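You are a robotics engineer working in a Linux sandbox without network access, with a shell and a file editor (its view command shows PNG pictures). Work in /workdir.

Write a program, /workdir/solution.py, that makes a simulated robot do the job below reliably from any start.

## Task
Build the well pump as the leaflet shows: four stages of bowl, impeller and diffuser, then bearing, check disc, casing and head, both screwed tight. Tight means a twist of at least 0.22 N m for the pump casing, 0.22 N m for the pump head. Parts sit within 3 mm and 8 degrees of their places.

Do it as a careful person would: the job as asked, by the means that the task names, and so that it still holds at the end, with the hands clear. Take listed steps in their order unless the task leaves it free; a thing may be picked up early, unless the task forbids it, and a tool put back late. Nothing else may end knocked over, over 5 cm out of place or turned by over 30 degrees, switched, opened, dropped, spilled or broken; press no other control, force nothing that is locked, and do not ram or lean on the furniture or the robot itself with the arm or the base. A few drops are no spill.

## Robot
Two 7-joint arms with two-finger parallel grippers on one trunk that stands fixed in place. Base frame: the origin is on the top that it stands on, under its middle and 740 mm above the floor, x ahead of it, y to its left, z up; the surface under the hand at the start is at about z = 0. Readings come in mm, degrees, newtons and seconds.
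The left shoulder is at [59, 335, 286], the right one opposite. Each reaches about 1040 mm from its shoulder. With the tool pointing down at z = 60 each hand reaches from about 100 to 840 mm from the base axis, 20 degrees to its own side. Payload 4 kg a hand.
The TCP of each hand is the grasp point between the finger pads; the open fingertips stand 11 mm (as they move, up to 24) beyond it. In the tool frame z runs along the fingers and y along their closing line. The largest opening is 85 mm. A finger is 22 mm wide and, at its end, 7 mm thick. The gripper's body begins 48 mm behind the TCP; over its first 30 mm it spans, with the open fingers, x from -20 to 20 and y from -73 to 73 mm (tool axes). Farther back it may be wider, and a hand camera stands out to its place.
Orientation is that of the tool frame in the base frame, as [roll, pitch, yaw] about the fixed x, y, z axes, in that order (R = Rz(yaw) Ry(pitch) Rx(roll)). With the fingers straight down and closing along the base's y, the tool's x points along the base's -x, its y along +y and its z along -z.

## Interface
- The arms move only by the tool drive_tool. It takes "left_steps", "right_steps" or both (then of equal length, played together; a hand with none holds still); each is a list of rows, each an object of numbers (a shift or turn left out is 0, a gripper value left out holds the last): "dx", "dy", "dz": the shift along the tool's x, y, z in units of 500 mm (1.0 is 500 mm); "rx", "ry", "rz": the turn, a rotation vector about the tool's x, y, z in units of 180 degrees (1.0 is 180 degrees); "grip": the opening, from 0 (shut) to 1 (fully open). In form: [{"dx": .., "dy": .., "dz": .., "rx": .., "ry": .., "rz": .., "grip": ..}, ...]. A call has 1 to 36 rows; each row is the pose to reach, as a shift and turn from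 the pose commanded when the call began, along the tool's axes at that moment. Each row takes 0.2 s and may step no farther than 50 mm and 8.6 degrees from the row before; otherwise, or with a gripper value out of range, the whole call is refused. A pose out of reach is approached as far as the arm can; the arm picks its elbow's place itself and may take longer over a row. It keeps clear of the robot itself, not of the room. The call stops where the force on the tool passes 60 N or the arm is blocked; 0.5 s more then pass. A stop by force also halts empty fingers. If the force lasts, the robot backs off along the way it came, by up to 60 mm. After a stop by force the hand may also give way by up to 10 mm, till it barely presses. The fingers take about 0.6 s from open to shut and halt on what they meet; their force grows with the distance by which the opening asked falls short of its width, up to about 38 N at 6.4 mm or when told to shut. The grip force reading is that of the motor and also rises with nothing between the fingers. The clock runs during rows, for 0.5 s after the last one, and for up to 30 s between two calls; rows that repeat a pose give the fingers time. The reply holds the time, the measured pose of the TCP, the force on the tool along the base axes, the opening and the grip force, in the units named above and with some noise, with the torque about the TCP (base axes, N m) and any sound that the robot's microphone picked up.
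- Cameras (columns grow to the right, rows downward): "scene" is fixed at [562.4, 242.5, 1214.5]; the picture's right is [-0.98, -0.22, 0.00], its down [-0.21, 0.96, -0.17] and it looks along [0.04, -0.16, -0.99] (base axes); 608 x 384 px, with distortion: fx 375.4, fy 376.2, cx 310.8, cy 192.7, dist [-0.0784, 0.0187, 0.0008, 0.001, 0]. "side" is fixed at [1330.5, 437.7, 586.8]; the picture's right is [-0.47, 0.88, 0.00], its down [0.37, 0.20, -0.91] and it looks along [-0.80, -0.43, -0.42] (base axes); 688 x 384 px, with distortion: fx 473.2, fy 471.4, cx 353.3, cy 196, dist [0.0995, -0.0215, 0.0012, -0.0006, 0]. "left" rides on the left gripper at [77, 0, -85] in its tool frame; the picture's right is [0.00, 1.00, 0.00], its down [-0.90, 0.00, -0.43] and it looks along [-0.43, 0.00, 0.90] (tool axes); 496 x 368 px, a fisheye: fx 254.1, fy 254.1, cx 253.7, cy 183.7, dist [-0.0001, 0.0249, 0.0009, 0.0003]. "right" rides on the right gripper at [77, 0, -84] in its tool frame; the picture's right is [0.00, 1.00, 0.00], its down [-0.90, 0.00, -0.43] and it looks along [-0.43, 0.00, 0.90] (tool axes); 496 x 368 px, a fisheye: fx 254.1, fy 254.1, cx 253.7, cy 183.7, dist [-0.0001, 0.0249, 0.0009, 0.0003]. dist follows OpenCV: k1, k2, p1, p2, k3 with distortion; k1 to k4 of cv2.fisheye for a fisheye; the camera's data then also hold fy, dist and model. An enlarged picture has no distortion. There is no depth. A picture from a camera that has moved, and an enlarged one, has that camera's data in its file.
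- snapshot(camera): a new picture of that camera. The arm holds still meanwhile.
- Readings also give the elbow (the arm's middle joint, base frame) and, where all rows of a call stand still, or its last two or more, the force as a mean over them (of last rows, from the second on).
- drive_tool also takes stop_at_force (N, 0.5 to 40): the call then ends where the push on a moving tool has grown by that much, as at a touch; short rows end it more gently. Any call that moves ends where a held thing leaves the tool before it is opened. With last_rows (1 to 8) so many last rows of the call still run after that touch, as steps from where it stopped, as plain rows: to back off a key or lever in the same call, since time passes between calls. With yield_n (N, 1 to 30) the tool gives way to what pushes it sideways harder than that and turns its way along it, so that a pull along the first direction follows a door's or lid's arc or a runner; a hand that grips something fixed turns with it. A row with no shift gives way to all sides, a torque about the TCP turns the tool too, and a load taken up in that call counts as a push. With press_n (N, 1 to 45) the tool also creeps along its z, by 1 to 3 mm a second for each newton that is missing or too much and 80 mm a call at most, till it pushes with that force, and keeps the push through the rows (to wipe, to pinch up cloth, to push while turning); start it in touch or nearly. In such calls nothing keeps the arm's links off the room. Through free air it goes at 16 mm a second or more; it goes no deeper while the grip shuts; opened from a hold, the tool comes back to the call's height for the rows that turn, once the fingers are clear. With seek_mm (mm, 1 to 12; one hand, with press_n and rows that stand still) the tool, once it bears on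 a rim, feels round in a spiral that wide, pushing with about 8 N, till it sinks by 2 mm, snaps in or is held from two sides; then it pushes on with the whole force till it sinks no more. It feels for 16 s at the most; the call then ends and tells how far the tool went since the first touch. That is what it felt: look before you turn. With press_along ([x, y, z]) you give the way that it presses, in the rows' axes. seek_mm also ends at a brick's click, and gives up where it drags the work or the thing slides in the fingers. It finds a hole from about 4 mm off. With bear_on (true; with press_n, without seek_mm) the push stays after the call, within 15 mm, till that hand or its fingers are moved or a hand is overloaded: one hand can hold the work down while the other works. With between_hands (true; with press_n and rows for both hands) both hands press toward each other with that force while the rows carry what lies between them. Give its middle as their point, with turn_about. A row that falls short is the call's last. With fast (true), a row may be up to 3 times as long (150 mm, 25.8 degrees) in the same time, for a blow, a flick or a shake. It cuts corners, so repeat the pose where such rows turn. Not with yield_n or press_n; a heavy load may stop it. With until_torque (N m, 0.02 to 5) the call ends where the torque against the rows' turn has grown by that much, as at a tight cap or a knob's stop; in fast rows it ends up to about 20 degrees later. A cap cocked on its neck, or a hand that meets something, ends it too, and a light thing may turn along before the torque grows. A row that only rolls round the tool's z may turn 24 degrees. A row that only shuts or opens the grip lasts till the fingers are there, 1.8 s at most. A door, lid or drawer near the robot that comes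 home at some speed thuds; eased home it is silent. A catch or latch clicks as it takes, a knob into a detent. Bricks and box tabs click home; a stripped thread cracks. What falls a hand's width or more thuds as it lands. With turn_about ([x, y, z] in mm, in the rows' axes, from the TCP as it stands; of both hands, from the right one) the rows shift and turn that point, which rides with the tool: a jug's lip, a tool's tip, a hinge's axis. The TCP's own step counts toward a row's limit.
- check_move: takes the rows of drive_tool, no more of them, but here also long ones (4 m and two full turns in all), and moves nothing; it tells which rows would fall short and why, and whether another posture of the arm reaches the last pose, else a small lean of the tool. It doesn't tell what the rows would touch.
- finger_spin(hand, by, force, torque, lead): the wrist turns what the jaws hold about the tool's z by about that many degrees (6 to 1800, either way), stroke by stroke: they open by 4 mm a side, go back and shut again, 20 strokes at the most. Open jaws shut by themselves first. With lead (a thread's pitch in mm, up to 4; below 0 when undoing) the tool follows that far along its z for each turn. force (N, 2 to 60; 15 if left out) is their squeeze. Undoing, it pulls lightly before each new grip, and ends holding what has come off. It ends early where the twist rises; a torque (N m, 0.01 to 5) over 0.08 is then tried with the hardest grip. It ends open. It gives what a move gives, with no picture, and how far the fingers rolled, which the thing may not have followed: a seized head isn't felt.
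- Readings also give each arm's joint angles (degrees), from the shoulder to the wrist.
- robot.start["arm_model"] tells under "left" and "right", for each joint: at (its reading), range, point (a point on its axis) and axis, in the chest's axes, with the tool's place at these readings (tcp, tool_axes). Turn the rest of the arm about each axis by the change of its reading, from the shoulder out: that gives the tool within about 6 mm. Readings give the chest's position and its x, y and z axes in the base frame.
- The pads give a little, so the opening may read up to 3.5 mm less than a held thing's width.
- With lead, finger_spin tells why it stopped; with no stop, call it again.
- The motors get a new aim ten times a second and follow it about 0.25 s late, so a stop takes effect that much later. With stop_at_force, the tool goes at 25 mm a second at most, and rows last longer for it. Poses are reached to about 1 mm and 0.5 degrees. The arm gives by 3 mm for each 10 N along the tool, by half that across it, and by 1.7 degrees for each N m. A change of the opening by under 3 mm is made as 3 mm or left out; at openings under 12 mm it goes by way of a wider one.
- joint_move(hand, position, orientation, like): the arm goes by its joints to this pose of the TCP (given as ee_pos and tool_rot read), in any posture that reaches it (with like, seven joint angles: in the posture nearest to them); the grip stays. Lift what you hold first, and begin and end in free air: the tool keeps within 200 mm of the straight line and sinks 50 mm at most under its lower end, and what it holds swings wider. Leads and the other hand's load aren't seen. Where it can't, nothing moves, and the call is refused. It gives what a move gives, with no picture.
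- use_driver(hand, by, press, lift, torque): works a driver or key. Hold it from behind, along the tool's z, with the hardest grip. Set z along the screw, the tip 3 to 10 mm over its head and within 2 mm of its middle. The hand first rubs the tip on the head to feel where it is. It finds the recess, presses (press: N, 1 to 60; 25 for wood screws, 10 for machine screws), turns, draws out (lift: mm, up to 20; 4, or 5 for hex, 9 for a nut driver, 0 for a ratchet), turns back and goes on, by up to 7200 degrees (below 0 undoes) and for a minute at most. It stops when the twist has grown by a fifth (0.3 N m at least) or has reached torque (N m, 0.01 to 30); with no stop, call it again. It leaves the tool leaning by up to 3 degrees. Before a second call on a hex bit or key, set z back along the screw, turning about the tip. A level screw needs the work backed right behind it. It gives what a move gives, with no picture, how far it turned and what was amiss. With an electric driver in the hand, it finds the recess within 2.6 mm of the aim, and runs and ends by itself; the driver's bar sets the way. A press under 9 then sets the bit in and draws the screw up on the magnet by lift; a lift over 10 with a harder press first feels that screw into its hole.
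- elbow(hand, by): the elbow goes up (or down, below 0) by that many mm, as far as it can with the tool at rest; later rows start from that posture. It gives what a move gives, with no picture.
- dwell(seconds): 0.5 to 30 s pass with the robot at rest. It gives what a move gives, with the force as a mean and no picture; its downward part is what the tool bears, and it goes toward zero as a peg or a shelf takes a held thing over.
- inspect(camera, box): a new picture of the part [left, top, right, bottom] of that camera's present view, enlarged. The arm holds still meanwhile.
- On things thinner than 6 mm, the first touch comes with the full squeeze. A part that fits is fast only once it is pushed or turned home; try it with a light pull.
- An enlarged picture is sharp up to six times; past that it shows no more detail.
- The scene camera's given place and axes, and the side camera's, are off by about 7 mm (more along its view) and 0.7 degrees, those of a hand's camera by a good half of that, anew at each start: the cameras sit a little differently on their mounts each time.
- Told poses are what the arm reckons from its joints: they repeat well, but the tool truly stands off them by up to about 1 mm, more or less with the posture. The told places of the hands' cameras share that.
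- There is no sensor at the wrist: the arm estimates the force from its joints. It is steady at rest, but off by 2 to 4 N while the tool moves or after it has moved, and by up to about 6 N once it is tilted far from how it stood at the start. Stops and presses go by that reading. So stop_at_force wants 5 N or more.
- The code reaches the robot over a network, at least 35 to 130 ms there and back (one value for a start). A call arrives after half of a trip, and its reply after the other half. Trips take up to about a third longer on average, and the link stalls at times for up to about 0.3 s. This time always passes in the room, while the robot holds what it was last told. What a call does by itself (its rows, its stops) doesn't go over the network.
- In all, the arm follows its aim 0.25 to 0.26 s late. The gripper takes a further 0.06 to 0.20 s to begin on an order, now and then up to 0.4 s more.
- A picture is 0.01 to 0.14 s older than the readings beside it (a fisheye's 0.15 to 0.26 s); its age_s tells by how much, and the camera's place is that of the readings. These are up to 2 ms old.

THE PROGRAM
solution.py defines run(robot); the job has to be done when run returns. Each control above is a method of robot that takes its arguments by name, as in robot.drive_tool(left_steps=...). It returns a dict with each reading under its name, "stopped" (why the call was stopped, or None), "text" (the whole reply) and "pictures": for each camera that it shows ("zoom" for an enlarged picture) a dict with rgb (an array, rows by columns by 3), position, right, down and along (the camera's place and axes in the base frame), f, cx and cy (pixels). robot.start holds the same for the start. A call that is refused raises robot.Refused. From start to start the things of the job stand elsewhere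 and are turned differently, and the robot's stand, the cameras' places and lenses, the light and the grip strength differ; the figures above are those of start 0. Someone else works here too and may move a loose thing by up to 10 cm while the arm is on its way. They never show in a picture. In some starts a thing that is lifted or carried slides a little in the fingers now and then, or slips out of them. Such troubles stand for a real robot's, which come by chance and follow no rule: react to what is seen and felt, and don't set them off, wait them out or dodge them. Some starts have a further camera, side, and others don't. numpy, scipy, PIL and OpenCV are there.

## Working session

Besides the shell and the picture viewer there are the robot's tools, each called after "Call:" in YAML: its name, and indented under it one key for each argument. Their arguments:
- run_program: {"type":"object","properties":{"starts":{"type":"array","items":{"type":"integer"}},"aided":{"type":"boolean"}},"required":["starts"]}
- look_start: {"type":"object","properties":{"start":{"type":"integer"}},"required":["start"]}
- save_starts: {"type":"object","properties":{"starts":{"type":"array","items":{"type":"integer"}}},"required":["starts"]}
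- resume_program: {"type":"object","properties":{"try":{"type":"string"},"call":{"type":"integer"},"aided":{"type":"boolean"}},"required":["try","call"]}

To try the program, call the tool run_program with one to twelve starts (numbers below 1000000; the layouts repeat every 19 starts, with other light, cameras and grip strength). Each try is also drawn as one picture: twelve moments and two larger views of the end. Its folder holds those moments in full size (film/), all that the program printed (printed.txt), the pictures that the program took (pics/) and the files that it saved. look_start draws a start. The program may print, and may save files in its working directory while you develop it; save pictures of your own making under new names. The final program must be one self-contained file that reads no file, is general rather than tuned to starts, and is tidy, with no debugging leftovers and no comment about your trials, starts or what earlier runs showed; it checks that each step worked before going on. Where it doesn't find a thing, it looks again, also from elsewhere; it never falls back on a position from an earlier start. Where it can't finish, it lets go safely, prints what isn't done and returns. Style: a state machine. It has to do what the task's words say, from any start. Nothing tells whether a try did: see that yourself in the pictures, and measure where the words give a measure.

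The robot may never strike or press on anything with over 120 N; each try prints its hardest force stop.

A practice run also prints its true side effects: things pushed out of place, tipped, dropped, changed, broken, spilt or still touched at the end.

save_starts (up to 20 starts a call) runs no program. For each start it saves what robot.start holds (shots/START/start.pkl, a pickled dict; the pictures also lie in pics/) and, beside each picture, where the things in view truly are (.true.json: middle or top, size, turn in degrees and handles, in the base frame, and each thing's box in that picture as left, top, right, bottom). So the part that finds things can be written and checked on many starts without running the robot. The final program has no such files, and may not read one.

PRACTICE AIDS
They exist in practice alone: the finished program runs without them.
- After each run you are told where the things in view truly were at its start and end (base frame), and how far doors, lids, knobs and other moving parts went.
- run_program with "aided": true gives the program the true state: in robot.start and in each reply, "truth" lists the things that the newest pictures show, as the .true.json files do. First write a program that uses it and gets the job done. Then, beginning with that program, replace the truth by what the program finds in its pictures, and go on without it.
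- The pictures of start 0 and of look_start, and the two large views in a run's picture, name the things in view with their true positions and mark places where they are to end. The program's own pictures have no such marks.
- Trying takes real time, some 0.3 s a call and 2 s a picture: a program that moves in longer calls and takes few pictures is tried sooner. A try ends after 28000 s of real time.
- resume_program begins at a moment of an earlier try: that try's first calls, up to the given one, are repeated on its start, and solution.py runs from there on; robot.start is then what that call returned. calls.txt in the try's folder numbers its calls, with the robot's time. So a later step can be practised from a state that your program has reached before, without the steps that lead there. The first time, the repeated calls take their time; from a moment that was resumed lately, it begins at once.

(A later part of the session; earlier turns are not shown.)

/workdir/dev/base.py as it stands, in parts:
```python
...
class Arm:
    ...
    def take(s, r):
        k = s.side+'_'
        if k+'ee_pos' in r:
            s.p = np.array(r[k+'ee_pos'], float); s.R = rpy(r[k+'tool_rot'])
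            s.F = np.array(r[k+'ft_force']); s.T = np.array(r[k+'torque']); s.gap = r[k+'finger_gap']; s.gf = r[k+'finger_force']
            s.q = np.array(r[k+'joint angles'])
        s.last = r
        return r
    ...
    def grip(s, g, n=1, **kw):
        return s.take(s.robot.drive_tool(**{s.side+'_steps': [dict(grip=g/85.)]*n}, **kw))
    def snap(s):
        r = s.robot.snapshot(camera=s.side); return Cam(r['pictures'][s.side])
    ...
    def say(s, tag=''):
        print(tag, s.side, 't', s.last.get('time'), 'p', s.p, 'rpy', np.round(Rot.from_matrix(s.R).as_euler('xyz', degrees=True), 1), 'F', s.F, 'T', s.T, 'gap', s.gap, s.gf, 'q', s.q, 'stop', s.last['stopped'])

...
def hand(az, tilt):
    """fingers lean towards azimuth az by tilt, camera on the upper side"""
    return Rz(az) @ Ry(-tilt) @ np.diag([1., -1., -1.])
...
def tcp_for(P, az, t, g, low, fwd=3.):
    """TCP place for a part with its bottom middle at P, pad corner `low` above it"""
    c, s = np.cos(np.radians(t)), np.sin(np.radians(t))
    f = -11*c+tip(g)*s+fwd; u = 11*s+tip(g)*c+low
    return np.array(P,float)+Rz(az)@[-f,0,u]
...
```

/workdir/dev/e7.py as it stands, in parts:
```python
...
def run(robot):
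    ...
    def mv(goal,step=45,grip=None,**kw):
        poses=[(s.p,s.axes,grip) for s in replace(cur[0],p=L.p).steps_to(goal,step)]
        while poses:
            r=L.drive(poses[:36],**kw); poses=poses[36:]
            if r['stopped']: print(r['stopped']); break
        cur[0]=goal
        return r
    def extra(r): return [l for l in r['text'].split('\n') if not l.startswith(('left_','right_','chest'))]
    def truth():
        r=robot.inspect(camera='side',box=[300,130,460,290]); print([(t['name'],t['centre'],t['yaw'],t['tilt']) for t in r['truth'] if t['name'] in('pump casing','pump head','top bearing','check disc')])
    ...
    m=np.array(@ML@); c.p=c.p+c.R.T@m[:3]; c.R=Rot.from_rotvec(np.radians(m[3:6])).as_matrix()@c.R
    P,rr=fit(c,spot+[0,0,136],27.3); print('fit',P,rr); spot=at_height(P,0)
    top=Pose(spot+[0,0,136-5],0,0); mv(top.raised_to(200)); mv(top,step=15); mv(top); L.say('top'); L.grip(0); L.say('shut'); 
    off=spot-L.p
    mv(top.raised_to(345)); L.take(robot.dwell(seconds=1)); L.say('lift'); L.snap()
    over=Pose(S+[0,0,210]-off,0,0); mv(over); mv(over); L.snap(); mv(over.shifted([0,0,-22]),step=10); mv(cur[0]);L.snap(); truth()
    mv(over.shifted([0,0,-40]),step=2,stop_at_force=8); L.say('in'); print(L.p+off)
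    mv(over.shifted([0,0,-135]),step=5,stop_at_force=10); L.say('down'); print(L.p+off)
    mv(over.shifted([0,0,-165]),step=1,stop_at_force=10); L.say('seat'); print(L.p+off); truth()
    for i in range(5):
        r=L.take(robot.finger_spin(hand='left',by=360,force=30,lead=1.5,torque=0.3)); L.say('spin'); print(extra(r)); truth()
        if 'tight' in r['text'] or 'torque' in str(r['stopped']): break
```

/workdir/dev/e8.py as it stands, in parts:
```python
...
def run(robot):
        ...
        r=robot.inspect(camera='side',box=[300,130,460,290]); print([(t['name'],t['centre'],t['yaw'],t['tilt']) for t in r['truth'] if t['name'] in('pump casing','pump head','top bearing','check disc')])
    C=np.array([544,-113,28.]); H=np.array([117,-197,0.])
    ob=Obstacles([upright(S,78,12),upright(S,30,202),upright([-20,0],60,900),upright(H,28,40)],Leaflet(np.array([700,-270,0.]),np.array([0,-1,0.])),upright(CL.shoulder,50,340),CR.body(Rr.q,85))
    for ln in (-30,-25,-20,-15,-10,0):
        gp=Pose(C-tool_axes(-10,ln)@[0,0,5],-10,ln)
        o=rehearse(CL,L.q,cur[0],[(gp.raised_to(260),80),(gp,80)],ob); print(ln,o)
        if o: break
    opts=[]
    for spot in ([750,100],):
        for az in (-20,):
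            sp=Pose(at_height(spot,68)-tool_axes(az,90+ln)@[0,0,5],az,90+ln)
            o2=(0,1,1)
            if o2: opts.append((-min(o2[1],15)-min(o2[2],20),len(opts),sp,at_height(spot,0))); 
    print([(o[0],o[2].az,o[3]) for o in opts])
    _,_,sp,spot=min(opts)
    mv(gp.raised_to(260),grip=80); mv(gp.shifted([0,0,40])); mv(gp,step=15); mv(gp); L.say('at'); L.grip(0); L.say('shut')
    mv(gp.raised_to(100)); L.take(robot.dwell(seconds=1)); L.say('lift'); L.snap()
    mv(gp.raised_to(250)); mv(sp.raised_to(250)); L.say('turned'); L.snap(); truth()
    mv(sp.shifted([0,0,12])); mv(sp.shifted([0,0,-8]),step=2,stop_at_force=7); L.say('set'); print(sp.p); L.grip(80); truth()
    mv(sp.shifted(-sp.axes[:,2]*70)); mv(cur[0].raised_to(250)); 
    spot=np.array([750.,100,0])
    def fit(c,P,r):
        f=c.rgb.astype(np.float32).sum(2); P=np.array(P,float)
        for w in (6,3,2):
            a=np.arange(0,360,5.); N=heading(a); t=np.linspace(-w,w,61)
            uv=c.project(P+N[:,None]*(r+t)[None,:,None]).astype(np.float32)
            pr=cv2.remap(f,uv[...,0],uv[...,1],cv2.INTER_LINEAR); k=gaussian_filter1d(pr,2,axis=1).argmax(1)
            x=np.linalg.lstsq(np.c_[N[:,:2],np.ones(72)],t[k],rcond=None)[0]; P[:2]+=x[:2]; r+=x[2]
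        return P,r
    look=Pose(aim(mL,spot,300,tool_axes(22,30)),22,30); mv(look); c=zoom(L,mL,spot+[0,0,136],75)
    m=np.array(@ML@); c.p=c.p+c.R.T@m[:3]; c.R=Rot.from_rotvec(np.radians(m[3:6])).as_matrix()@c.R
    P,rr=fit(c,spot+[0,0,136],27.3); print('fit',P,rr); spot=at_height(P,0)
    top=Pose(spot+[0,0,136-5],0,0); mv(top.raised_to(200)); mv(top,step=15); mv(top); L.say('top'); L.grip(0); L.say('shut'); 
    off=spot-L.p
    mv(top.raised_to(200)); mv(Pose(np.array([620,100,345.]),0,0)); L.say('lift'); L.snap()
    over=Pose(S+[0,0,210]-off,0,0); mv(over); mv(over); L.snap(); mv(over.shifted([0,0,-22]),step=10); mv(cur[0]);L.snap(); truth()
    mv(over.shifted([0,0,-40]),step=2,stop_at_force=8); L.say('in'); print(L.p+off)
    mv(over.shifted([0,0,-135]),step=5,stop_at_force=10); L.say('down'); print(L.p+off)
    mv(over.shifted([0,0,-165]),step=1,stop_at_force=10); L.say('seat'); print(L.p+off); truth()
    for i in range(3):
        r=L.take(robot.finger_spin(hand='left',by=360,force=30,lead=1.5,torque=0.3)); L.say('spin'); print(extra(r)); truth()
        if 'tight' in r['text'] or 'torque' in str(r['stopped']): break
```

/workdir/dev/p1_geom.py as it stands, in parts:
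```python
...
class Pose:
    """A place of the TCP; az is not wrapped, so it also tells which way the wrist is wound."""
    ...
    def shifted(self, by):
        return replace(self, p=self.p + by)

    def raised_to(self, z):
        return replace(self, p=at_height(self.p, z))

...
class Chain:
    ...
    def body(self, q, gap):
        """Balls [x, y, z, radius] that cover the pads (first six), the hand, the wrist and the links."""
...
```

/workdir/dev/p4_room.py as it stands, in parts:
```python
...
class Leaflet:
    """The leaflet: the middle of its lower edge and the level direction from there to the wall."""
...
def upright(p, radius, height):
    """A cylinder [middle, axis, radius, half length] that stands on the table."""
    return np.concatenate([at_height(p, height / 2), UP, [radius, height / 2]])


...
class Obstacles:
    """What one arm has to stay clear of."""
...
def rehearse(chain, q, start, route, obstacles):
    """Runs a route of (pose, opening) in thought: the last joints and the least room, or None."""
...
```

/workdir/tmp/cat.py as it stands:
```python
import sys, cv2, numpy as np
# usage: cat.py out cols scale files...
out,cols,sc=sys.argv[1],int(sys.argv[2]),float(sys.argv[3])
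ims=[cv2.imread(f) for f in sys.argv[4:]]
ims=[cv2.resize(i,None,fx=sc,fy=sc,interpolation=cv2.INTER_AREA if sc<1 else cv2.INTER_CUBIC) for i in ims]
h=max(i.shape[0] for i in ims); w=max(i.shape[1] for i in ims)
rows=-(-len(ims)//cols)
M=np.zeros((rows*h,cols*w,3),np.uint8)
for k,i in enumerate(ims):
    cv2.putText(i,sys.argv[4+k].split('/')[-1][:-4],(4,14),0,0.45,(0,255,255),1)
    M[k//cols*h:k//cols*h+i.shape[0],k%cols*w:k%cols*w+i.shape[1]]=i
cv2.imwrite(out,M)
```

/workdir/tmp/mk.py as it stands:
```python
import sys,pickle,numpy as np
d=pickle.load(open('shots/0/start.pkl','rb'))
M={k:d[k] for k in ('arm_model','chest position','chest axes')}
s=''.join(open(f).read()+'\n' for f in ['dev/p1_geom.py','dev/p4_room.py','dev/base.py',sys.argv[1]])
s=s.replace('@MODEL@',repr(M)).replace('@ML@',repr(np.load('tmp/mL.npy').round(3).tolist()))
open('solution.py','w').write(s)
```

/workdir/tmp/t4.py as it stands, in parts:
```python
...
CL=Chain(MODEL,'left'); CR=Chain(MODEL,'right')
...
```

View /workdir/tmp/a.png

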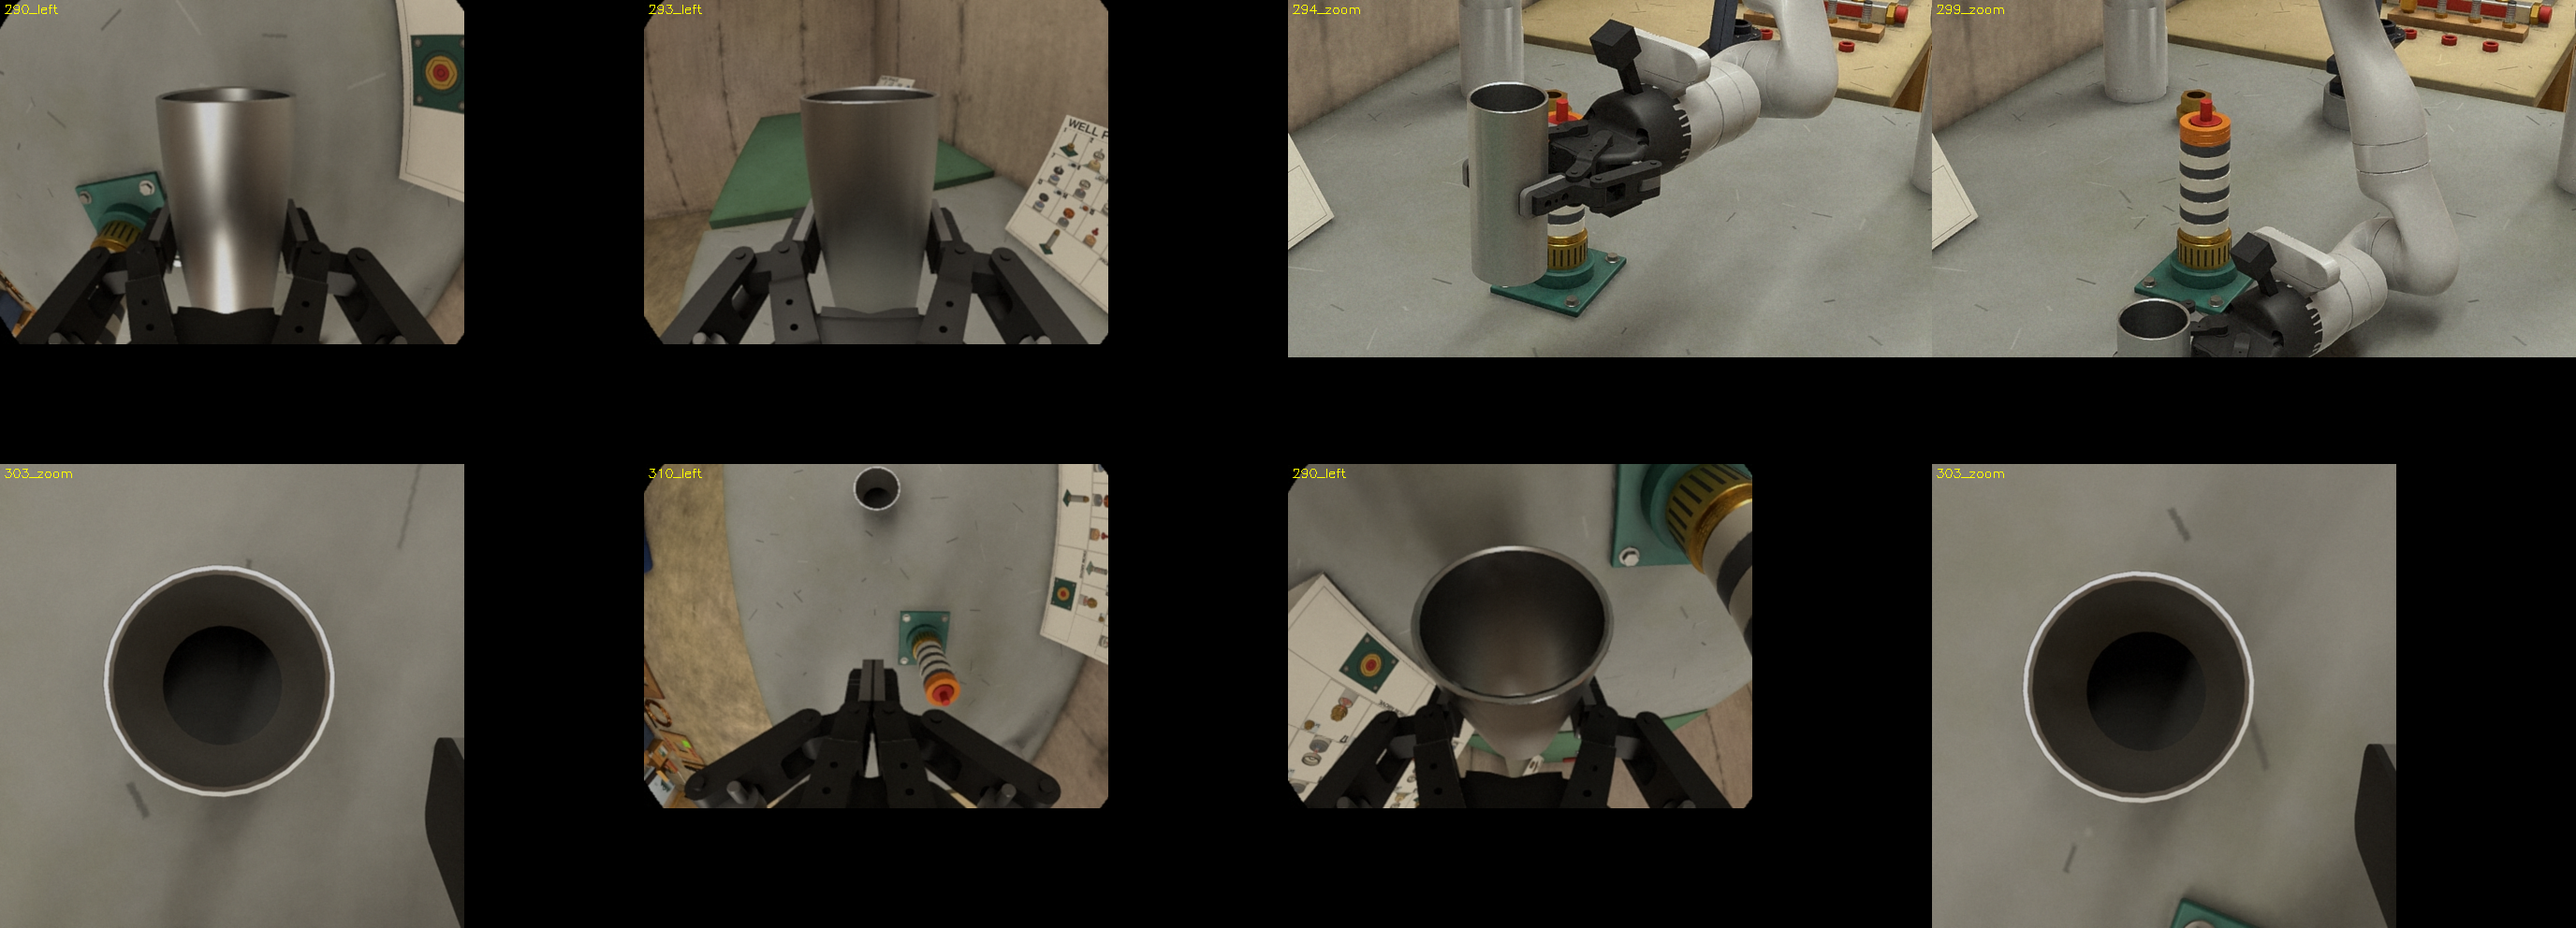

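```bash
cd /workdir && python3 - <<'E'
s=open('dev/e8.py').read()
s=s.replace("([750,100],)","([620,100],)").replace("for az in (-20,)","for az in (-80,)").replace("spot=np.array([750.,100,0])","spot=np.array([620.,100,0])")
open('dev/e8.py','w').write(s)
E
python3 tmp/mk.py dev/e8.py && python3 -c "import solution"
```

```text
(no output)
```

Call:
resume_program:
  try: "007_start0"
  call: 240
  aided: true

```text
start 0: the program ran to its end; ended at 522 s after 47 calls; force stops 0; side effects: none; picture: runs/014_start0/film.png
truly, at the start (base frame, mm): pump bowl middle [521.0, 182.0, 7.0], turned -170.0 degrees; pump impeller middle [334.0, 186.0, 12.0], turned -36.0 degrees; pump diffuser middle [714.0, -23.0, 7.0], turned -82.0 degrees; pump bowl middle [632.0, 184.0, 7.0], turned -127.0 degrees; pump impeller middle [113.0, -33.0, 12.0], turned 24.0 degrees; pump diffuser middle [453.0, -207.0, 7.0], turned -106.0 degrees; pump bowl middle [351.0, -31.0, 7.0], turned -29.0 degrees; pump impeller middle [438.0, -97.0, 12.0], turned -120.0 degrees; pump diffuser middle [358.0, -155.0, 7.0], turned -94.0 degrees; pump bowl middle [828.0, -63.0, 7.0], turned -130.0 degrees; pump impeller middle [559.0, 95.0, 12.0], turned 5.0 degrees; pump diffuser middle [712.0, -133.0, 7.0], turned 78.0 degrees; top bearing middle [208.0, -49.0, 9.0], turned -133.0 degrees; check disc middle [401.0, 112.0, 13.0], turned 121.0 degrees; pump casing middle [544.0, -113.0, 28.0], turned -10.0 degrees; pump head middle [117.0, -197.0, 20.0], turned -75.0 degrees
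truly, at the end (base frame, mm): pump bowl middle [485.0, 5.0, 70.0], turned -165.0 degrees; pump diffuser middle [485.0, 5.0, 81.0], turned -75.0 degrees; pump bowl middle [485.0, 5.0, 95.0], turned -120.0 degrees; pump diffuser middle [485.0, 5.0, 106.0], turned -54.0 degrees; pump bowl middle [485.0, 5.0, 120.0], turned 84.0 degrees; pump diffuser middle [485.0, 5.0, 131.0], turned -19.0 degrees; pump bowl middle [485.0, 5.0, 144.0], turned -87.0 degrees; pump diffuser middle [485.0, 5.0, 156.0], turned 86.0 degrees; top bearing middle [485.0, 6.0, 171.0], turned -9.0 degrees; check disc middle [485.0, 6.0, 188.0], turned 34.0 degrees; pump casing middle [485.0, 5.0, 123.0], turned 101.0 degrees; pump head middle [117.0, -197.0, 20.0], turned -75.0 degrees; leaflet middle [709.0, -371.0, 133.0], turned -178.0 degrees
.5 169.9]
stopped in row 5 (left hand): the force on the tool changed by as much as was asked; the commanded pose now lies on the row's line, as far along as the tool got
down left t 406.3 p [484.9   6.  291.1] rpy [179.7   0.2   0. ] F [ 0.9 -0.5 -0.8] T [ 0.2  0.3 -0.1] gap 55.2 37.6 q [   7.8   48.2  -71.9   64.4 -135.   -94.4  112.8] stop stopped in row 5 (left hand): the force on the tool changed by as much as was asked; the commanded pose now lies on the row's line, as far along as the tool got
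[484.8   5.6 159.3]
stopped in row 17 (left hand): the force on the tool changed by as much as was asked; the commanded pose now lies on the row's line, as far along as the tool got
seat left t 425.7 p [484.4   5.7 210.1] rpy [-179.7   -0.1    0. ] F [-0.2  1.  -1.1] T [-0.  0. -0.] gap 54.9 37.8 q [   6.4   52.5  -69.7   74.5 -131.4  -84.4  108.3] stop stopped in row 17 (left hand): the force on the tool changed by as much as was asked; the commanded pose now lies on the row's line, as far along as the tool got
[484.3   5.3  78.3]
[('top bearing', [485.0, 6.0, 171.0], 10.0, 1), ('check disc', [485.0, 6.0, 188.0], 54.0, 1), ('pump casing', [485.0, 6.0, 146.0], 101.0, 1), ('pump head', [117.0, -197.0, 20.0], -75.0, 0)]
spin left t 457.5 p [485.4   5.1 209.7] rpy [179.8  -0.2  -0.3] F [1.1 0.7 0.7] T [-0.   0.2 -0.2] gap 69.5 0.0 q [   5.6   53.9  -72.6   74.7 -129.2  -85.3  107.3] stop None
['time: 457.5', 'fingers rolled: 360.0', 'strokes: 3']
[('top bearing', [485.0, 6.0, 171.0], -9.0, 0), ('check disc', [485.0, 6.0, 188.0], 34.0, 0), ('pump casing', [485.0, 5.0, 127.0], 101.0, 0), ('pump head', [117.0, -197.0, 20.0], -75.0, 0)]
spin left t 489.6 p [485.5   5.5 207.7] rpy [179.5  -0.2  -0.2] F [ 0.   0.1 -0.4] T [ 0.2 -0.  -0.1] gap 69.5 0.0 q [   5.1   54.1  -72.8   75.2 -129.1  -84.8  107.2] stop None
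['time: 489.6', 'fingers rolled: 360.0', 'strokes: 3']
[('top bearing', [485.0, 6.0, 171.0], -9.0, 0), ('check disc', [485.0, 6.0, 188.0], 34.0, 0), ('pump casing', [485.0, 5.0, 125.0], 101.0, 0), ('pump head', [117.0, -197.0, 20.0], -75.0, 0)]
spin left t 521.7 p [485.8   4.9 206.4] rpy [178.7  -0.4  -0.3] F [ 0.8 -0.6  0.8] T [ 0.2  0.2 -0. ] gap 69.5 0.2 q [   4.5   54.1  -73.1   75.9 -129.   -83.8  107.1] stop None
['time: 521.7', 'fingers rolled: 360.0', 'strokes: 3']
[('top bearing', [485.0, 6.0, 171.0], -9.0, 0), ('check disc', [485.0, 6.0, 188.0], 34.0, 0), ('pump casing', [485.0, 5.0, 123.0], 101.0, 0), ('pump head', [117.0, -197.0, 20.0], -75.0, 0)]
```

```bash
cd /workdir; cat runs/014_start0/printed.txt | cut -c1-230 | sed -n 12,26p; tail -18 runs/014_start0/calls.txt | tr '\n' ';'; python3 tmp/cat.py tmp/a.png 4 1 $(ls runs/014_start0/pics/*.png | tail -8)
```

```text
turned left t 375.1 p [617.9 104.1 250.3] rpy [-162.6  -89.9  -97.3] F [-2.   1.2 -6.6] T [-0.3 -0.1  0.5] gap 55.6 38.2 q [-45.1  99.4 -93.7  91.7  15.5  34.1  82.8] stop None
[('top bearing', [486.0, 5.0, 171.0], 10.0, 0), ('check disc', [485.0, 6.0, 188.0], 53.0, 0), ('pump casing', [619.0, 98.0, 251.0], 100.0, 0), ('pump head', [117.0, -197.0, 20.0], -75.0, 0)]
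stopped in row 11 (left hand): the force on the tool changed by as much as was asked; the commanded pose now lies on the row's line, as far along as the tool got
set left t 380.2 p [619.5 105.4  67.5] rpy [-109.4  -89.7 -150.5] F [-0.4  2.5 -5.7] T [-0.3  0.   0.4] gap 55.6 37.6 q [-44.8 118.1 -88.2  81.3  21.4  41.9  98.7] stop stopped in row 11 (left hand): the force on the tool changed 
[619.1 104.9  68. ]
[('top bearing', [486.0, 5.0, 171.0], 10.0, 0), ('check disc', [485.0, 6.0, 188.0], 53.0, 0), ('pump casing', [620.0, 100.0, 68.0], 100.0, 0), ('pump head', [117.0, -197.0, 20.0], -75.0, 0)]
fit [620.7 100.8 136. ] 27.099074074074075
top left t 393.6 p [620.9 100.8 131.7] rpy [179.9   0.    0. ] F [ 1.4 -0.3  1.3] T [0.1 0.3 0. ] gap 80.3 0.2 q [  -1.9   63.7  -65.1   62.8 -124.9  -82.3  127.4] stop None
shut left t 395.3 p [620.8 101.2 131.8] rpy [-179.9    0.     0. ] F [2.5 0.1 1.5] T [-0.1  0.4 -0.1] gap 55.2 38.1 q [  -1.8   63.6  -65.    62.7 -124.9  -82.5  127.4] stop None
lift left t 397.7 p [619.6  99.5 346. ] rpy [179.7   0.    0. ] F [-0.3  0.3 -3.9] T [ 0.1  0.  -0.1] gap 55.2 37.6 q [   9.2   53.8  -66.9   29.8 -127.7 -110.6  141.5] stop None
[('top bearing', [486.0, 5.0, 171.0], 10.0, 0), ('check disc', [485.0, 6.0, 188.0], 53.0, 0), ('pump casing', [485.0, 5.0, 256.0], 100.0, 0), ('pump head', [117.0, -197.0, 20.0], -75.0, 0)]
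in left t 404.7 p [484.9   5.9 301.7] rpy [-179.7   -0.2    0. ] F [ 0.7  0.8 -1.5] T [ 0.1  0.2 -0.1] gap 55.2 37.8 q [   8.8   47.6  -71.7   62.7 -134.9  -96.2  113.2] stop None
[484.8   5.5 169.9]
stopped in row 5 (left hand): the force on the tool changed by as much as was asked; the commanded pose now lies on the row's line, as far along as the tool got
down left t 406.3 p [484.9   6.  291.1] rpy [179.7   0.2   0. ] F [ 0.9 -0.5 -0.8] T [ 0.2  0.3 -0.1] gap 55.2 37.6 q [   7.8   48.2  -71.9   64.4 -135.   -94.4  112.8] stop stopped in row 5 (left hand): the force on the tool chan
270 399.9 s drive_tool;271 400.0 s snapshot;272 401.2 s drive_tool;273 402.0 s drive_tool;274 402.0 s snapshot;275 402.1 s inspect;276 404.7 s drive_tool;277 406.3 s drive_tool;278 414.1 s drive_tool;279 421.8 s drive_tool;280 425.7 s drive_tool;281 425.8 s inspect;282 457.5 s finger_spin;283 457.6 s inspect;284 489.6 s finger_spin;285 489.7 s inspect;286 521.7 s finger_spin;287 521.8 s inspect;
```

View /workdir/tmp/a.png

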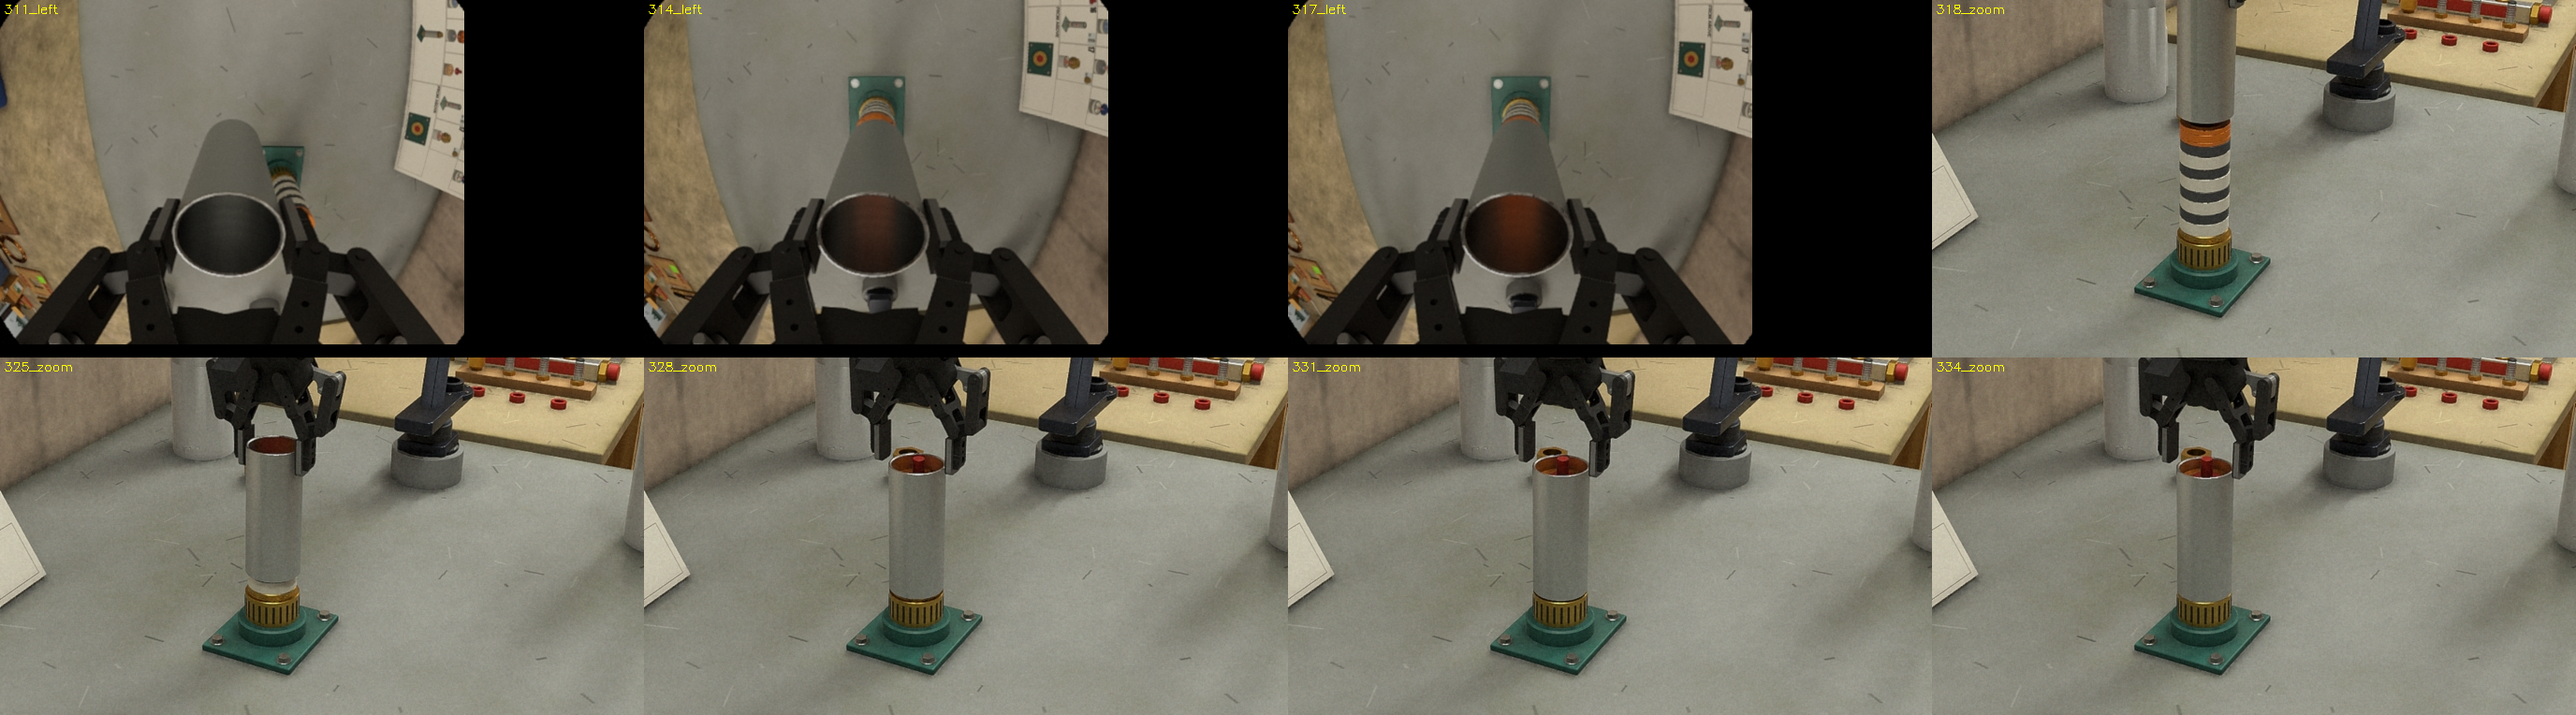

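```bash
cd /workdir && python3 - <<'E'
s=open('dev/e7.py').read()
i=s.index("    mv(over.shifted([0,0,-165]),step=1")
s=s[:i]+'''    mv(over.shifted([0,0,-143]),step=1,stop_at_force=10); L.say('near'); print(L.p+off); truth()
    L.grip(70); truth(); mv(Pose(S+[0,0,186],0,0))
    r=L.take(robot.finger_spin(hand='left',by=-120,force=30)); L.say('unspin'); print(extra(r)); truth()
    r=L.take(robot.finger_spin(hand='left',by=240,force=30,lead=2,torque=0.3)); L.say('spin'); print(extra(r)); truth()
    L.grip(0); mv(Pose(S+[0,0,192],0,0),step=1,stop_at_force=10); L.say('up'); truth()
    for k in range(3):
        mv(Pose(S+[0,0,191-k*2],-60*(k+1),0),step=1); L.say('turn'); truth()
'''
open('dev/e9.py','w').write(s)
E
python3 tmp/mk.py dev/e9.py && python3 -c "import solution"
```

```text
(no output)
```

Call:
resume_program:
  try: "007_start0"
  call: 240
  aided: true

```text
start 0: the program crashed; ended at 467 s after 51 calls; force stops 0; side effects: wp casing is still touched; picture: runs/015_start0/film.png
truly, at the start (base frame, mm): pump bowl middle [521.0, 182.0, 7.0], turned -170.0 degrees; pump impeller middle [334.0, 186.0, 12.0], turned -36.0 degrees; pump diffuser middle [714.0, -23.0, 7.0], turned -82.0 degrees; pump bowl middle [632.0, 184.0, 7.0], turned -127.0 degrees; pump impeller middle [113.0, -33.0, 12.0], turned 24.0 degrees; pump diffuser middle [453.0, -207.0, 7.0], turned -106.0 degrees; pump bowl middle [351.0, -31.0, 7.0], turned -29.0 degrees; pump impeller middle [438.0, -97.0, 12.0], turned -120.0 degrees; pump diffuser middle [358.0, -155.0, 7.0], turned -94.0 degrees; pump bowl middle [828.0, -63.0, 7.0], turned -130.0 degrees; pump impeller middle [559.0, 95.0, 12.0], turned 5.0 degrees; pump diffuser middle [712.0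, -133.0, 7.0], turned 78.0 degrees; top bearing middle [208.0, -49.0, 9.0], turned -133.0 degrees; check disc middle [401.0, 112.0, 13.0], turned 121.0 degrees; pump casing middle [544.0, -113.0, 28.0], turned -10.0 degrees; pump head middle [117.0, -197.0, 20.0], turned -75.0 degrees
truly, at the end (base frame, mm): pump bowl middle [485.0, 5.0, 70.0], turned -164.0 degrees; pump diffuser middle [485.0, 5.0, 81.0], turned -74.0 degrees; pump bowl middle [485.0, 5.0, 95.0], turned -119.0 degrees; pump diffuser middle [485.0, 5.0, 106.0], turned -52.0 degrees; pump bowl middle [485.0, 5.0, 120.0], turned 88.0 degrees; pump diffuser middle [485.0, 5.0, 131.0], turned -2.0 degrees; pump bowl middle [485.0, 5.0, 145.0], turned -69.0 degrees; pump diffuser middle [485.0, 5.0, 156.0], turned 107.0 degrees; top bearing middle [485.0, 5.0, 171.0], turned 13.0 degrees; check disc middle [484.0, 5.0, 188.0], turned 55.0 degrees; pump casing middle [484.0, 5.0, 123.0], turned 40.0 degrees; pump head middle [117.0, -197.0, 20.0], turned -75.0 degrees; leaflet middle [709.0, -371.0, 133.0], turned -178.0 degrees
pose now lies on the row's line, as far along as the tool got
[484.6   5.9 179.2]
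near left t 434.5 p [485.1   6.5 199.6] rpy [179.9  -0.2  -0.1] F [ 2.4 -3.  -1.2] T [ 0.1  0.2 -0.1] gap 56.0 38.2 q [   5.8   53.   -69.5   75.9 -130.9  -82.6  108. ] stop None
[485.4   6.1  67.9]
[('top bearing', [485.0, 6.0, 171.0], 11.0, 0), ('check disc', [484.0, 6.0, 188.0], 54.0, 0), ('pump casing', [485.0, 6.0, 136.0], 160.0, 179), ('pump head', [117.0, -197.0, 20.0], -75.0, 0)]
[('top bearing', [485.0, 5.0, 171.0], 12.0, 0), ('check disc', [484.0, 5.0, 188.0], 54.0, 0), ('pump casing', [485.0, 5.0, 123.0], 160.0, 180), ('pump head', [117.0, -197.0, 20.0], -75.0, 0)]
unspin left t 444.7 p [485.1   5.3 187.2] rpy [-179.9    0.   120.1] F [ 1.4  0.6 -1.5] T [-0.1  0.3 -0.2] gap 70.5 0.0 q [  13.4   44.2  -46.1   76.9 -148.2  -72.    -1. ] stop None
['time: 444.7', 'fingers rolled: -120.0', 'strokes: 2']
[('top bearing', [485.0, 6.0, 171.0], 17.0, 0), ('check disc', [484.0, 6.0, 188.0], 59.0, 0), ('pump casing', [484.0, 5.0, 123.0], -80.0, 180), ('pump head', [117.0, -197.0, 20.0], -75.0, 0)]
spin left t 465.4 p [484.5   5.  186.7] rpy [180.    0.   60.1] F [ 0.6  2.  -2.5] T [-0.2  0.1 -0.1] gap 70.5 0.1 q [   8.1   50.1  -61.    76.9 -136.6  -77.5   51.1] stop None
['time: 465.4', 'fingers rolled: 240.0', 'strokes: 3']
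[('top bearing', [485.0, 5.0, 171.0], 13.0, 0), ('check disc', [484.0, 5.0, 188.0], 55.0, 0), ('pump casing', [484.0, 5.0, 123.0], 40.0, 180), ('pump head', [117.0, -197.0, 20.0], -75.0, 0)]
Traceback (most recent call last):
  File "solution.py", line 431, in run
    L.grip(0); mv(Pose(S+[0,0,192],0,0),step=1,stop_at_force=10); L.say('up'); truth()
               ~~^^^^^^^^^^^^^^^^^^^^^^^^^^^^^^^^^^^^^^^^^^^^^^^
  File "solution.py", line 385, in mv
    r=L.drive(poses[:36],**kw); poses=poses[36:]
  File "solution.py", line 285, in drive
    return s.take(s.robot.drive_tool(**{s.side+'_steps': s.enc(poses)}, **kw))
                  ~~~~~~~~~~~~~~~~~~^^^^^^^^^^^^^^^^^^^^^^^^^^^^^^^^^^^^^^^^^
Refused: row 1 steps farther than a row can; nothing moved
```

```bash
cd /workdir; cat runs/015_start0/printed.txt | sed -e "s/\[('top bearing.*('pump casing'/CAS/" | cut -c1-150 | tail -n +17
```

```text
CAS, [484.0, 6.0, 257.0], 160.0, 180), ('pump head', [117.0, -197.0, 20.0], -75.0, 0)]
stopped in row 8 (left hand): the force on the tool changed by as much as was asked; the commanded pose now lies on the row's line, as far along as th
in left t 408.5 p [484.7   6.2 311.1] rpy [179.9  -0.1  -0.1] F [ 1.  -0.1 -0.3] T [ 0.1  0.1 -0. ] gap 56.0 37.2 q [   8.8   47.1  -71.9   61.4 -135.
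[485.    5.8 179.4]
stopped in row 3 (left hand): the force on the tool changed by as much as was asked; the commanded pose now lies on the row's line, as far along as th
down left t 409.6 p [484.3   6.3 310.9] rpy [179.9   0.3  -0.1] F [ 2.5 -0.4 -1.7] T [ 0.3  0.3 -0.1] gap 56.0 38.5 q [   8.8   47.3  -72.    61.1 -13
[484.6   5.9 179.2]
near left t 434.5 p [485.1   6.5 199.6] rpy [179.9  -0.2  -0.1] F [ 2.4 -3.  -1.2] T [ 0.1  0.2 -0.1] gap 56.0 38.2 q [   5.8   53.   -69.5   75.9 -13
[485.4   6.1  67.9]
CAS, [485.0, 6.0, 136.0], 160.0, 179), ('pump head', [117.0, -197.0, 20.0], -75.0, 0)]
CAS, [485.0, 5.0, 123.0], 160.0, 180), ('pump head', [117.0, -197.0, 20.0], -75.0, 0)]
unspin left t 444.7 p [485.1   5.3 187.2] rpy [-179.9    0.   120.1] F [ 1.4  0.6 -1.5] T [-0.1  0.3 -0.2] gap 70.5 0.0 q [  13.4   44.2  -46.1   76.9
['time: 444.7', 'fingers rolled: -120.0', 'strokes: 2']
CAS, [484.0, 5.0, 123.0], -80.0, 180), ('pump head', [117.0, -197.0, 20.0], -75.0, 0)]
spin left t 465.4 p [484.5   5.  186.7] rpy [180.    0.   60.1] F [ 0.6  2.  -2.5] T [-0.2  0.1 -0.1] gap 70.5 0.1 q [   8.1   50.1  -61.    76.9 -136
['time: 465.4', 'fingers rolled: 240.0', 'strokes: 3']
CAS, [484.0, 5.0, 123.0], 40.0, 180), ('pump head', [117.0, -197.0, 20.0], -75.0, 0)]
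Traceback (most recent call last):
  File "solution.py", line 431, in run
    L.grip(0); mv(Pose(S+[0,0,192],0,0),step=1,stop_at_force=10); L.say('up'); truth()
               ~~^^^^^^^^^^^^^^^^^^^^^^^^^^^^^^^^^^^^^^^^^^^^^^^
  File "solution.py", line 385, in mv
    r=L.drive(poses[:36],**kw); poses=poses[36:]
  File "solution.py", line 285, in drive
    return s.take(s.robot.drive_tool(**{s.side+'_steps': s.enc(poses)}, **kw))
                  ~~~~~~~~~~~~~~~~~~^^^^^^^^^^^^^^^^^^^^^^^^^^^^^^^^^^^^^^^^^
Refused: row 1 steps farther than a row can; nothing moved
```

```bash
cd /workdir && python3 - <<'E'
s=open('dev/e8.py').read()
i=s.index("    mv(over.shifted([0,0,-40]),step=2")
s=s[:i]+'''    for k in range(8):
        r=mv(over.shifted([0,0,-160]),step=2,stop_at_force=12); z=(L.p+off)[2]; print('stop at',L.p+off,L.F)
        if z<64: break
    truth()
    def spin(zt):
        for i in range(3):
            r=L.take(robot.finger_spin(hand='left',by=1440,force=25,lead=2,torque=0.35)); L.say('spin'); print(extra(r)); truth()
            if r['stopped']: break
        L.grip(85); robot.inspect(camera='side',box=[350,150,420,260])
        az=np.degrees(np.arctan2(L.R[1,0],L.R[0,0])); cur[0]=Pose(L.p,az,0); mv(cur[0].raised_to(290))
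    spin(186)
    mv(Pose(np.array([450,20,290.]),0,30))
    ob=Obstacles([upright(S,78,12),upright(S,30,202),upright([-20,0],60,900)],Leaflet(np.array([700,-270,0.]),np.array([0,-1,0.])),upright(CL.shoulder,50,340),CR.body(Rr.q,85))
    opts=[]
    for az in np.arange(-180,150,15.):
        gp=Pose(tcp_for(H,az,30,56,11),az,30)
        o=rehearse(CL,L.q,cur[0],[(gp.raised_to(270),76),(gp,76)],ob)
        if o: opts.append((abs(az-22)/10-min(o[1],15)-min(o[2],20)/2,len(opts),gp))
    gp=min(opts)[2]; print(gp)
    mv(gp.raised_to(270),grip=76); mv(gp.shifted([0,0,30])); mv(gp,step=15); mv(gp); L.grip(0); L.say('head'); L.snap()
    off=L.R.T@(H-L.p); mv(gp.raised_to(270)); over=Pose(S+[0,0,205]-hand(22,30)@off,22,30); mv(over.raised_to(270)); mv(over); mv(over); L.snap()
    r=mv(over.shifted([0,0,-30]),step=1,stop_at_force=10); print('head at',L.p+L.R@off,L.F); truth()
    L.grip(76); truth(); mv(over.raised_to(270)); mv(Pose(S+[0,0,270],0,0),grip=76); mv(Pose(S+[0,0,187+11+20],0,0),step=15); mv(cur[0])
    spin(0)
    robot.snapshot(camera='left'); robot.inspect(camera='side',box=[350,150,420,260])
'''
open('dev/e10.py','w').write(s)
E
python3 tmp/mk.py dev/e10.py && python3 -c "import solution"
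```

```text
(no output)
```

Call:
resume_program:
  try: "007_start0"
  call: 240
  aided: true

```text
start 0: the program ran to its end; ended at 647 s after 74 calls; force stops 0; side effects: none; picture: runs/016_start0/film.png
truly, at the start (base frame, mm): pump bowl middle [521.0, 182.0, 7.0], turned -170.0 degrees; pump impeller middle [334.0, 186.0, 12.0], turned -36.0 degrees; pump diffuser middle [714.0, -23.0, 7.0], turned -82.0 degrees; pump bowl middle [632.0, 184.0, 7.0], turned -127.0 degrees; pump impeller middle [113.0, -33.0, 12.0], turned 24.0 degrees; pump diffuser middle [453.0, -207.0, 7.0], turned -106.0 degrees; pump bowl middle [351.0, -31.0, 7.0], turned -29.0 degrees; pump impeller middle [438.0, -97.0, 12.0], turned -120.0 degrees; pump diffuser middle [358.0, -155.0, 7.0], turned -94.0 degrees; pump bowl middle [828.0, -63.0, 7.0], turned -130.0 degrees; pump impeller middle [559.0, 95.0, 12.0], turned 5.0 degrees; pump diffuser middle [712.0, -133.0, 7.0], turned 78.0 degrees; top bearing middle [208.0, -49.0, 9.0], turned -133.0 degrees; check disc middle [401.0, 112.0, 13.0], turned 121.0 degrees; pump casing middle [544.0, -113.0, 28.0], turned -10.0 degrees; pump head middle [117.0, -197.0, 20.0], turned -75.0 degrees
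truly, at the end (base frame, mm): pump bowl middle [485.0, 5.0, 70.0], turned -164.0 degrees; pump diffuser middle [485.0, 5.0, 81.0], turned -74.0 degrees; pump bowl middle [485.0, 5.0, 95.0], turned -119.0 degrees; pump diffuser middle [485.0, 5.0, 106.0], turned -53.0 degrees; pump bowl middle [485.0, 5.0, 120.0], turned 86.0 degrees; pump diffuser middle [485.0, 5.0, 131.0], turned -17.0 degrees; pump bowl middle [485.0, 5.0, 145.0], turned -85.0 degrees; pump diffuser middle [485.0, 5.0, 156.0], turned 99.0 degrees; top bearing middle [485.0, 6.0, 171.0], turned 10.0 degrees; check disc middle [485.0, 6.0, 188.0], turned 53.0 degrees; pump casing middle [485.0, 5.0, 123.0], turned 100.0 degrees; pump head middle [485.0, 5.0, 203.0], turned 33.0 degrees
earing', [485.0, 6.0, 171.0], 10.0, 0), ('check disc', [485.0, 6.0, 188.0], 53.0, 0), ('pump casing', [485.0, 5.0, 125.0], 41.0, 0), ('pump head', [117.0, -197.0, 20.0], -75.0, 0)]
spin left t 513.2 p [485.5   5.3 187.8] rpy [179.9  -0.1  60.1] F [ 1.4  0.6 -0.3] T [ 0.   0.3 -0.2] gap 69.5 0.0 q [   8.7   49.   -58.8   76.8 -138.3  -76.5   52.3] stop the twist at the wrist rose to the torque asked for
['time: 513.2', 'fingers rolled: 295.0', 'strokes: 4', 'stopped: the twist at the wrist rose to the torque asked for']
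[('top bearing', [485.0, 6.0, 171.0], 10.0, 0), ('check disc', [485.0, 6.0, 188.0], 53.0, 0), ('pump casing', [485.0, 5.0, 123.0], 102.0, 0), ('pump head', [117.0, -197.0, 20.0], -75.0, 0)]
Pose(p=array([ 117. , -193.5,   33.9]), az=np.float64(-90.0), lean=30)
head left t 527.3 p [ 117.  -193.1   33.3] rpy [-179.7  -30.   -90. ] F [ 0.4  0.4 -1.6] T [-0.1  0.2 -0.1] gap 55.6 37.3 q [ 41.   65.8 -65.3 119.8 -65.4 -49.   95.8] stop None
stopped in row 23 (left hand): the force on the tool changed by as much as was asked; the commanded pose now lies on the row's line, as far along as the tool got
head at [484.8   4.8 189.7] [ 2.3  0.2 -2.2]
[('top bearing', [485.0, 6.0, 171.0], 10.0, 0), ('check disc', [485.0, 6.0, 188.0], 53.0, 0), ('pump casing', [485.0, 5.0, 123.0], 102.0, 0), ('pump head', [485.0, 5.0, 209.0], 34.0, 0)]
[('top bearing', [485.0, 6.0, 171.0], 10.0, 0), ('check disc', [485.0, 6.0, 188.0], 53.0, 0), ('pump casing', [485.0, 5.0, 123.0], 102.0, 0), ('pump head', [485.0, 5.0, 209.0], 34.0, 0)]
spin left t 605.9 p [485.5   5.3 213.5] rpy [179.5   0.  -50.2] F [ 0.9  1.  -1.6] T [-0.1  0.2 -0.1] gap 69.5 0.1 q [   4.4   58.7  -81.6   73.8 -122.7  -91.2  153.9] stop None
['time: 605.9', 'fingers rolled: 770.0', 'strokes: 5']
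[('top bearing', [485.0, 6.0, 171.0], 10.0, 0), ('check disc', [485.0, 6.0, 188.0], 53.0, 0), ('pump casing', [485.0, 5.0, 123.0], 102.0, 0), ('pump head', [485.0, 5.0, 205.0], -16.0, 0)]
spin left t 644.9 p [485.5   5.1 211.3] rpy [-179.4    0.6   62.3] F [ 0.2 -1.7 -0.3] T [ 0.3  0.2 -0. ] gap 69.2 0.1 q [   8.5   48.4  -60.4   73.6 -139.6  -80.5   51.6] stop the twist at the wrist rose to the torque asked for
['time: 644.9', 'fingers rolled: 280.0', 'strokes: 4', 'stopped: the twist at the wrist rose to the torque asked for']
[('top bearing', [485.0, 6.0, 171.0], 10.0, 0), ('check disc', [485.0, 6.0, 188.0], 53.0, 0), ('pump casing', [485.0, 5.0, 123.0], 100.0, 0), ('pump head', [485.0, 5.0, 203.0], 33.0, 0)]
```

```bash
cd /workdir; cat runs/016_start0/printed.txt | sed -e "s/\[('top bearing.*('pump casing'/CAS/" | cut -c1-330 | tail -n +22 | grep -v '^stopped in row'
```

```text
CAS, [485.0, 6.0, 256.0], 100.0, 0), ('pump head', [117.0, -197.0, 20.0], -75.0, 0)]
stop at [485.5   4.9  61.6] [ 2.3  0.  -1.6]
CAS, [485.0, 5.0, 129.0], 100.0, 0), ('pump head', [117.0, -197.0, 20.0], -75.0, 0)]
spin left t 474.3 p [485.    5.5 189. ] rpy [-179.9    0.2  -60. ] F [ 1.3 -2.   0.5] T [ 0.3  0.2 -0.1] gap 69.5 0.1 q [   4.5   60.2  -80.4   76.4 -121.1  -88.9  162.1] stop None
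['time: 474.3', 'fingers rolled: 780.0', 'strokes: 5']
CAS, [485.0, 5.0, 125.0], 41.0, 0), ('pump head', [117.0, -197.0, 20.0], -75.0, 0)]
spin left t 513.2 p [485.5   5.3 187.8] rpy [179.9  -0.1  60.1] F [ 1.4  0.6 -0.3] T [ 0.   0.3 -0.2] gap 69.5 0.0 q [   8.7   49.   -58.8   76.8 -138.3  -76.5   52.3] stop the twist at the wrist rose to the torque asked for
['time: 513.2', 'fingers rolled: 295.0', 'strokes: 4', 'stopped: the twist at the wrist rose to the torque asked for']
CAS, [485.0, 5.0, 123.0], 102.0, 0), ('pump head', [117.0, -197.0, 20.0], -75.0, 0)]
Pose(p=array([ 117. , -193.5,   33.9]), az=np.float64(-90.0), lean=30)
head left t 527.3 p [ 117.  -193.1   33.3] rpy [-179.7  -30.   -90. ] F [ 0.4  0.4 -1.6] T [-0.1  0.2 -0.1] gap 55.6 37.3 q [ 41.   65.8 -65.3 119.8 -65.4 -49.   95.8] stop None
head at [484.8   4.8 189.7] [ 2.3  0.2 -2.2]
CAS, [485.0, 5.0, 123.0], 102.0, 0), ('pump head', [485.0, 5.0, 209.0], 34.0, 0)]
CAS, [485.0, 5.0, 123.0], 102.0, 0), ('pump head', [485.0, 5.0, 209.0], 34.0, 0)]
spin left t 605.9 p [485.5   5.3 213.5] rpy [179.5   0.  -50.2] F [ 0.9  1.  -1.6] T [-0.1  0.2 -0.1] gap 69.5 0.1 q [   4.4   58.7  -81.6   73.8 -122.7  -91.2  153.9] stop None
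['time: 605.9', 'fingers rolled: 770.0', 'strokes: 5']
CAS, [485.0, 5.0, 123.0], 102.0, 0), ('pump head', [485.0, 5.0, 205.0], -16.0, 0)]
spin left t 644.9 p [485.5   5.1 211.3] rpy [-179.4    0.6   62.3] F [ 0.2 -1.7 -0.3] T [ 0.3  0.2 -0. ] gap 69.2 0.1 q [   8.5   48.4  -60.4   73.6 -139.6  -80.5   51.6] stop the twist at the wrist rose to the torque asked for
['time: 644.9', 'fingers rolled: 280.0', 'strokes: 4', 'stopped: the twist at the wrist rose to the torque asked for']
CAS, [485.0, 5.0, 123.0], 100.0, 0), ('pump head', [485.0, 5.0, 203.0], 33.0, 0)]
```

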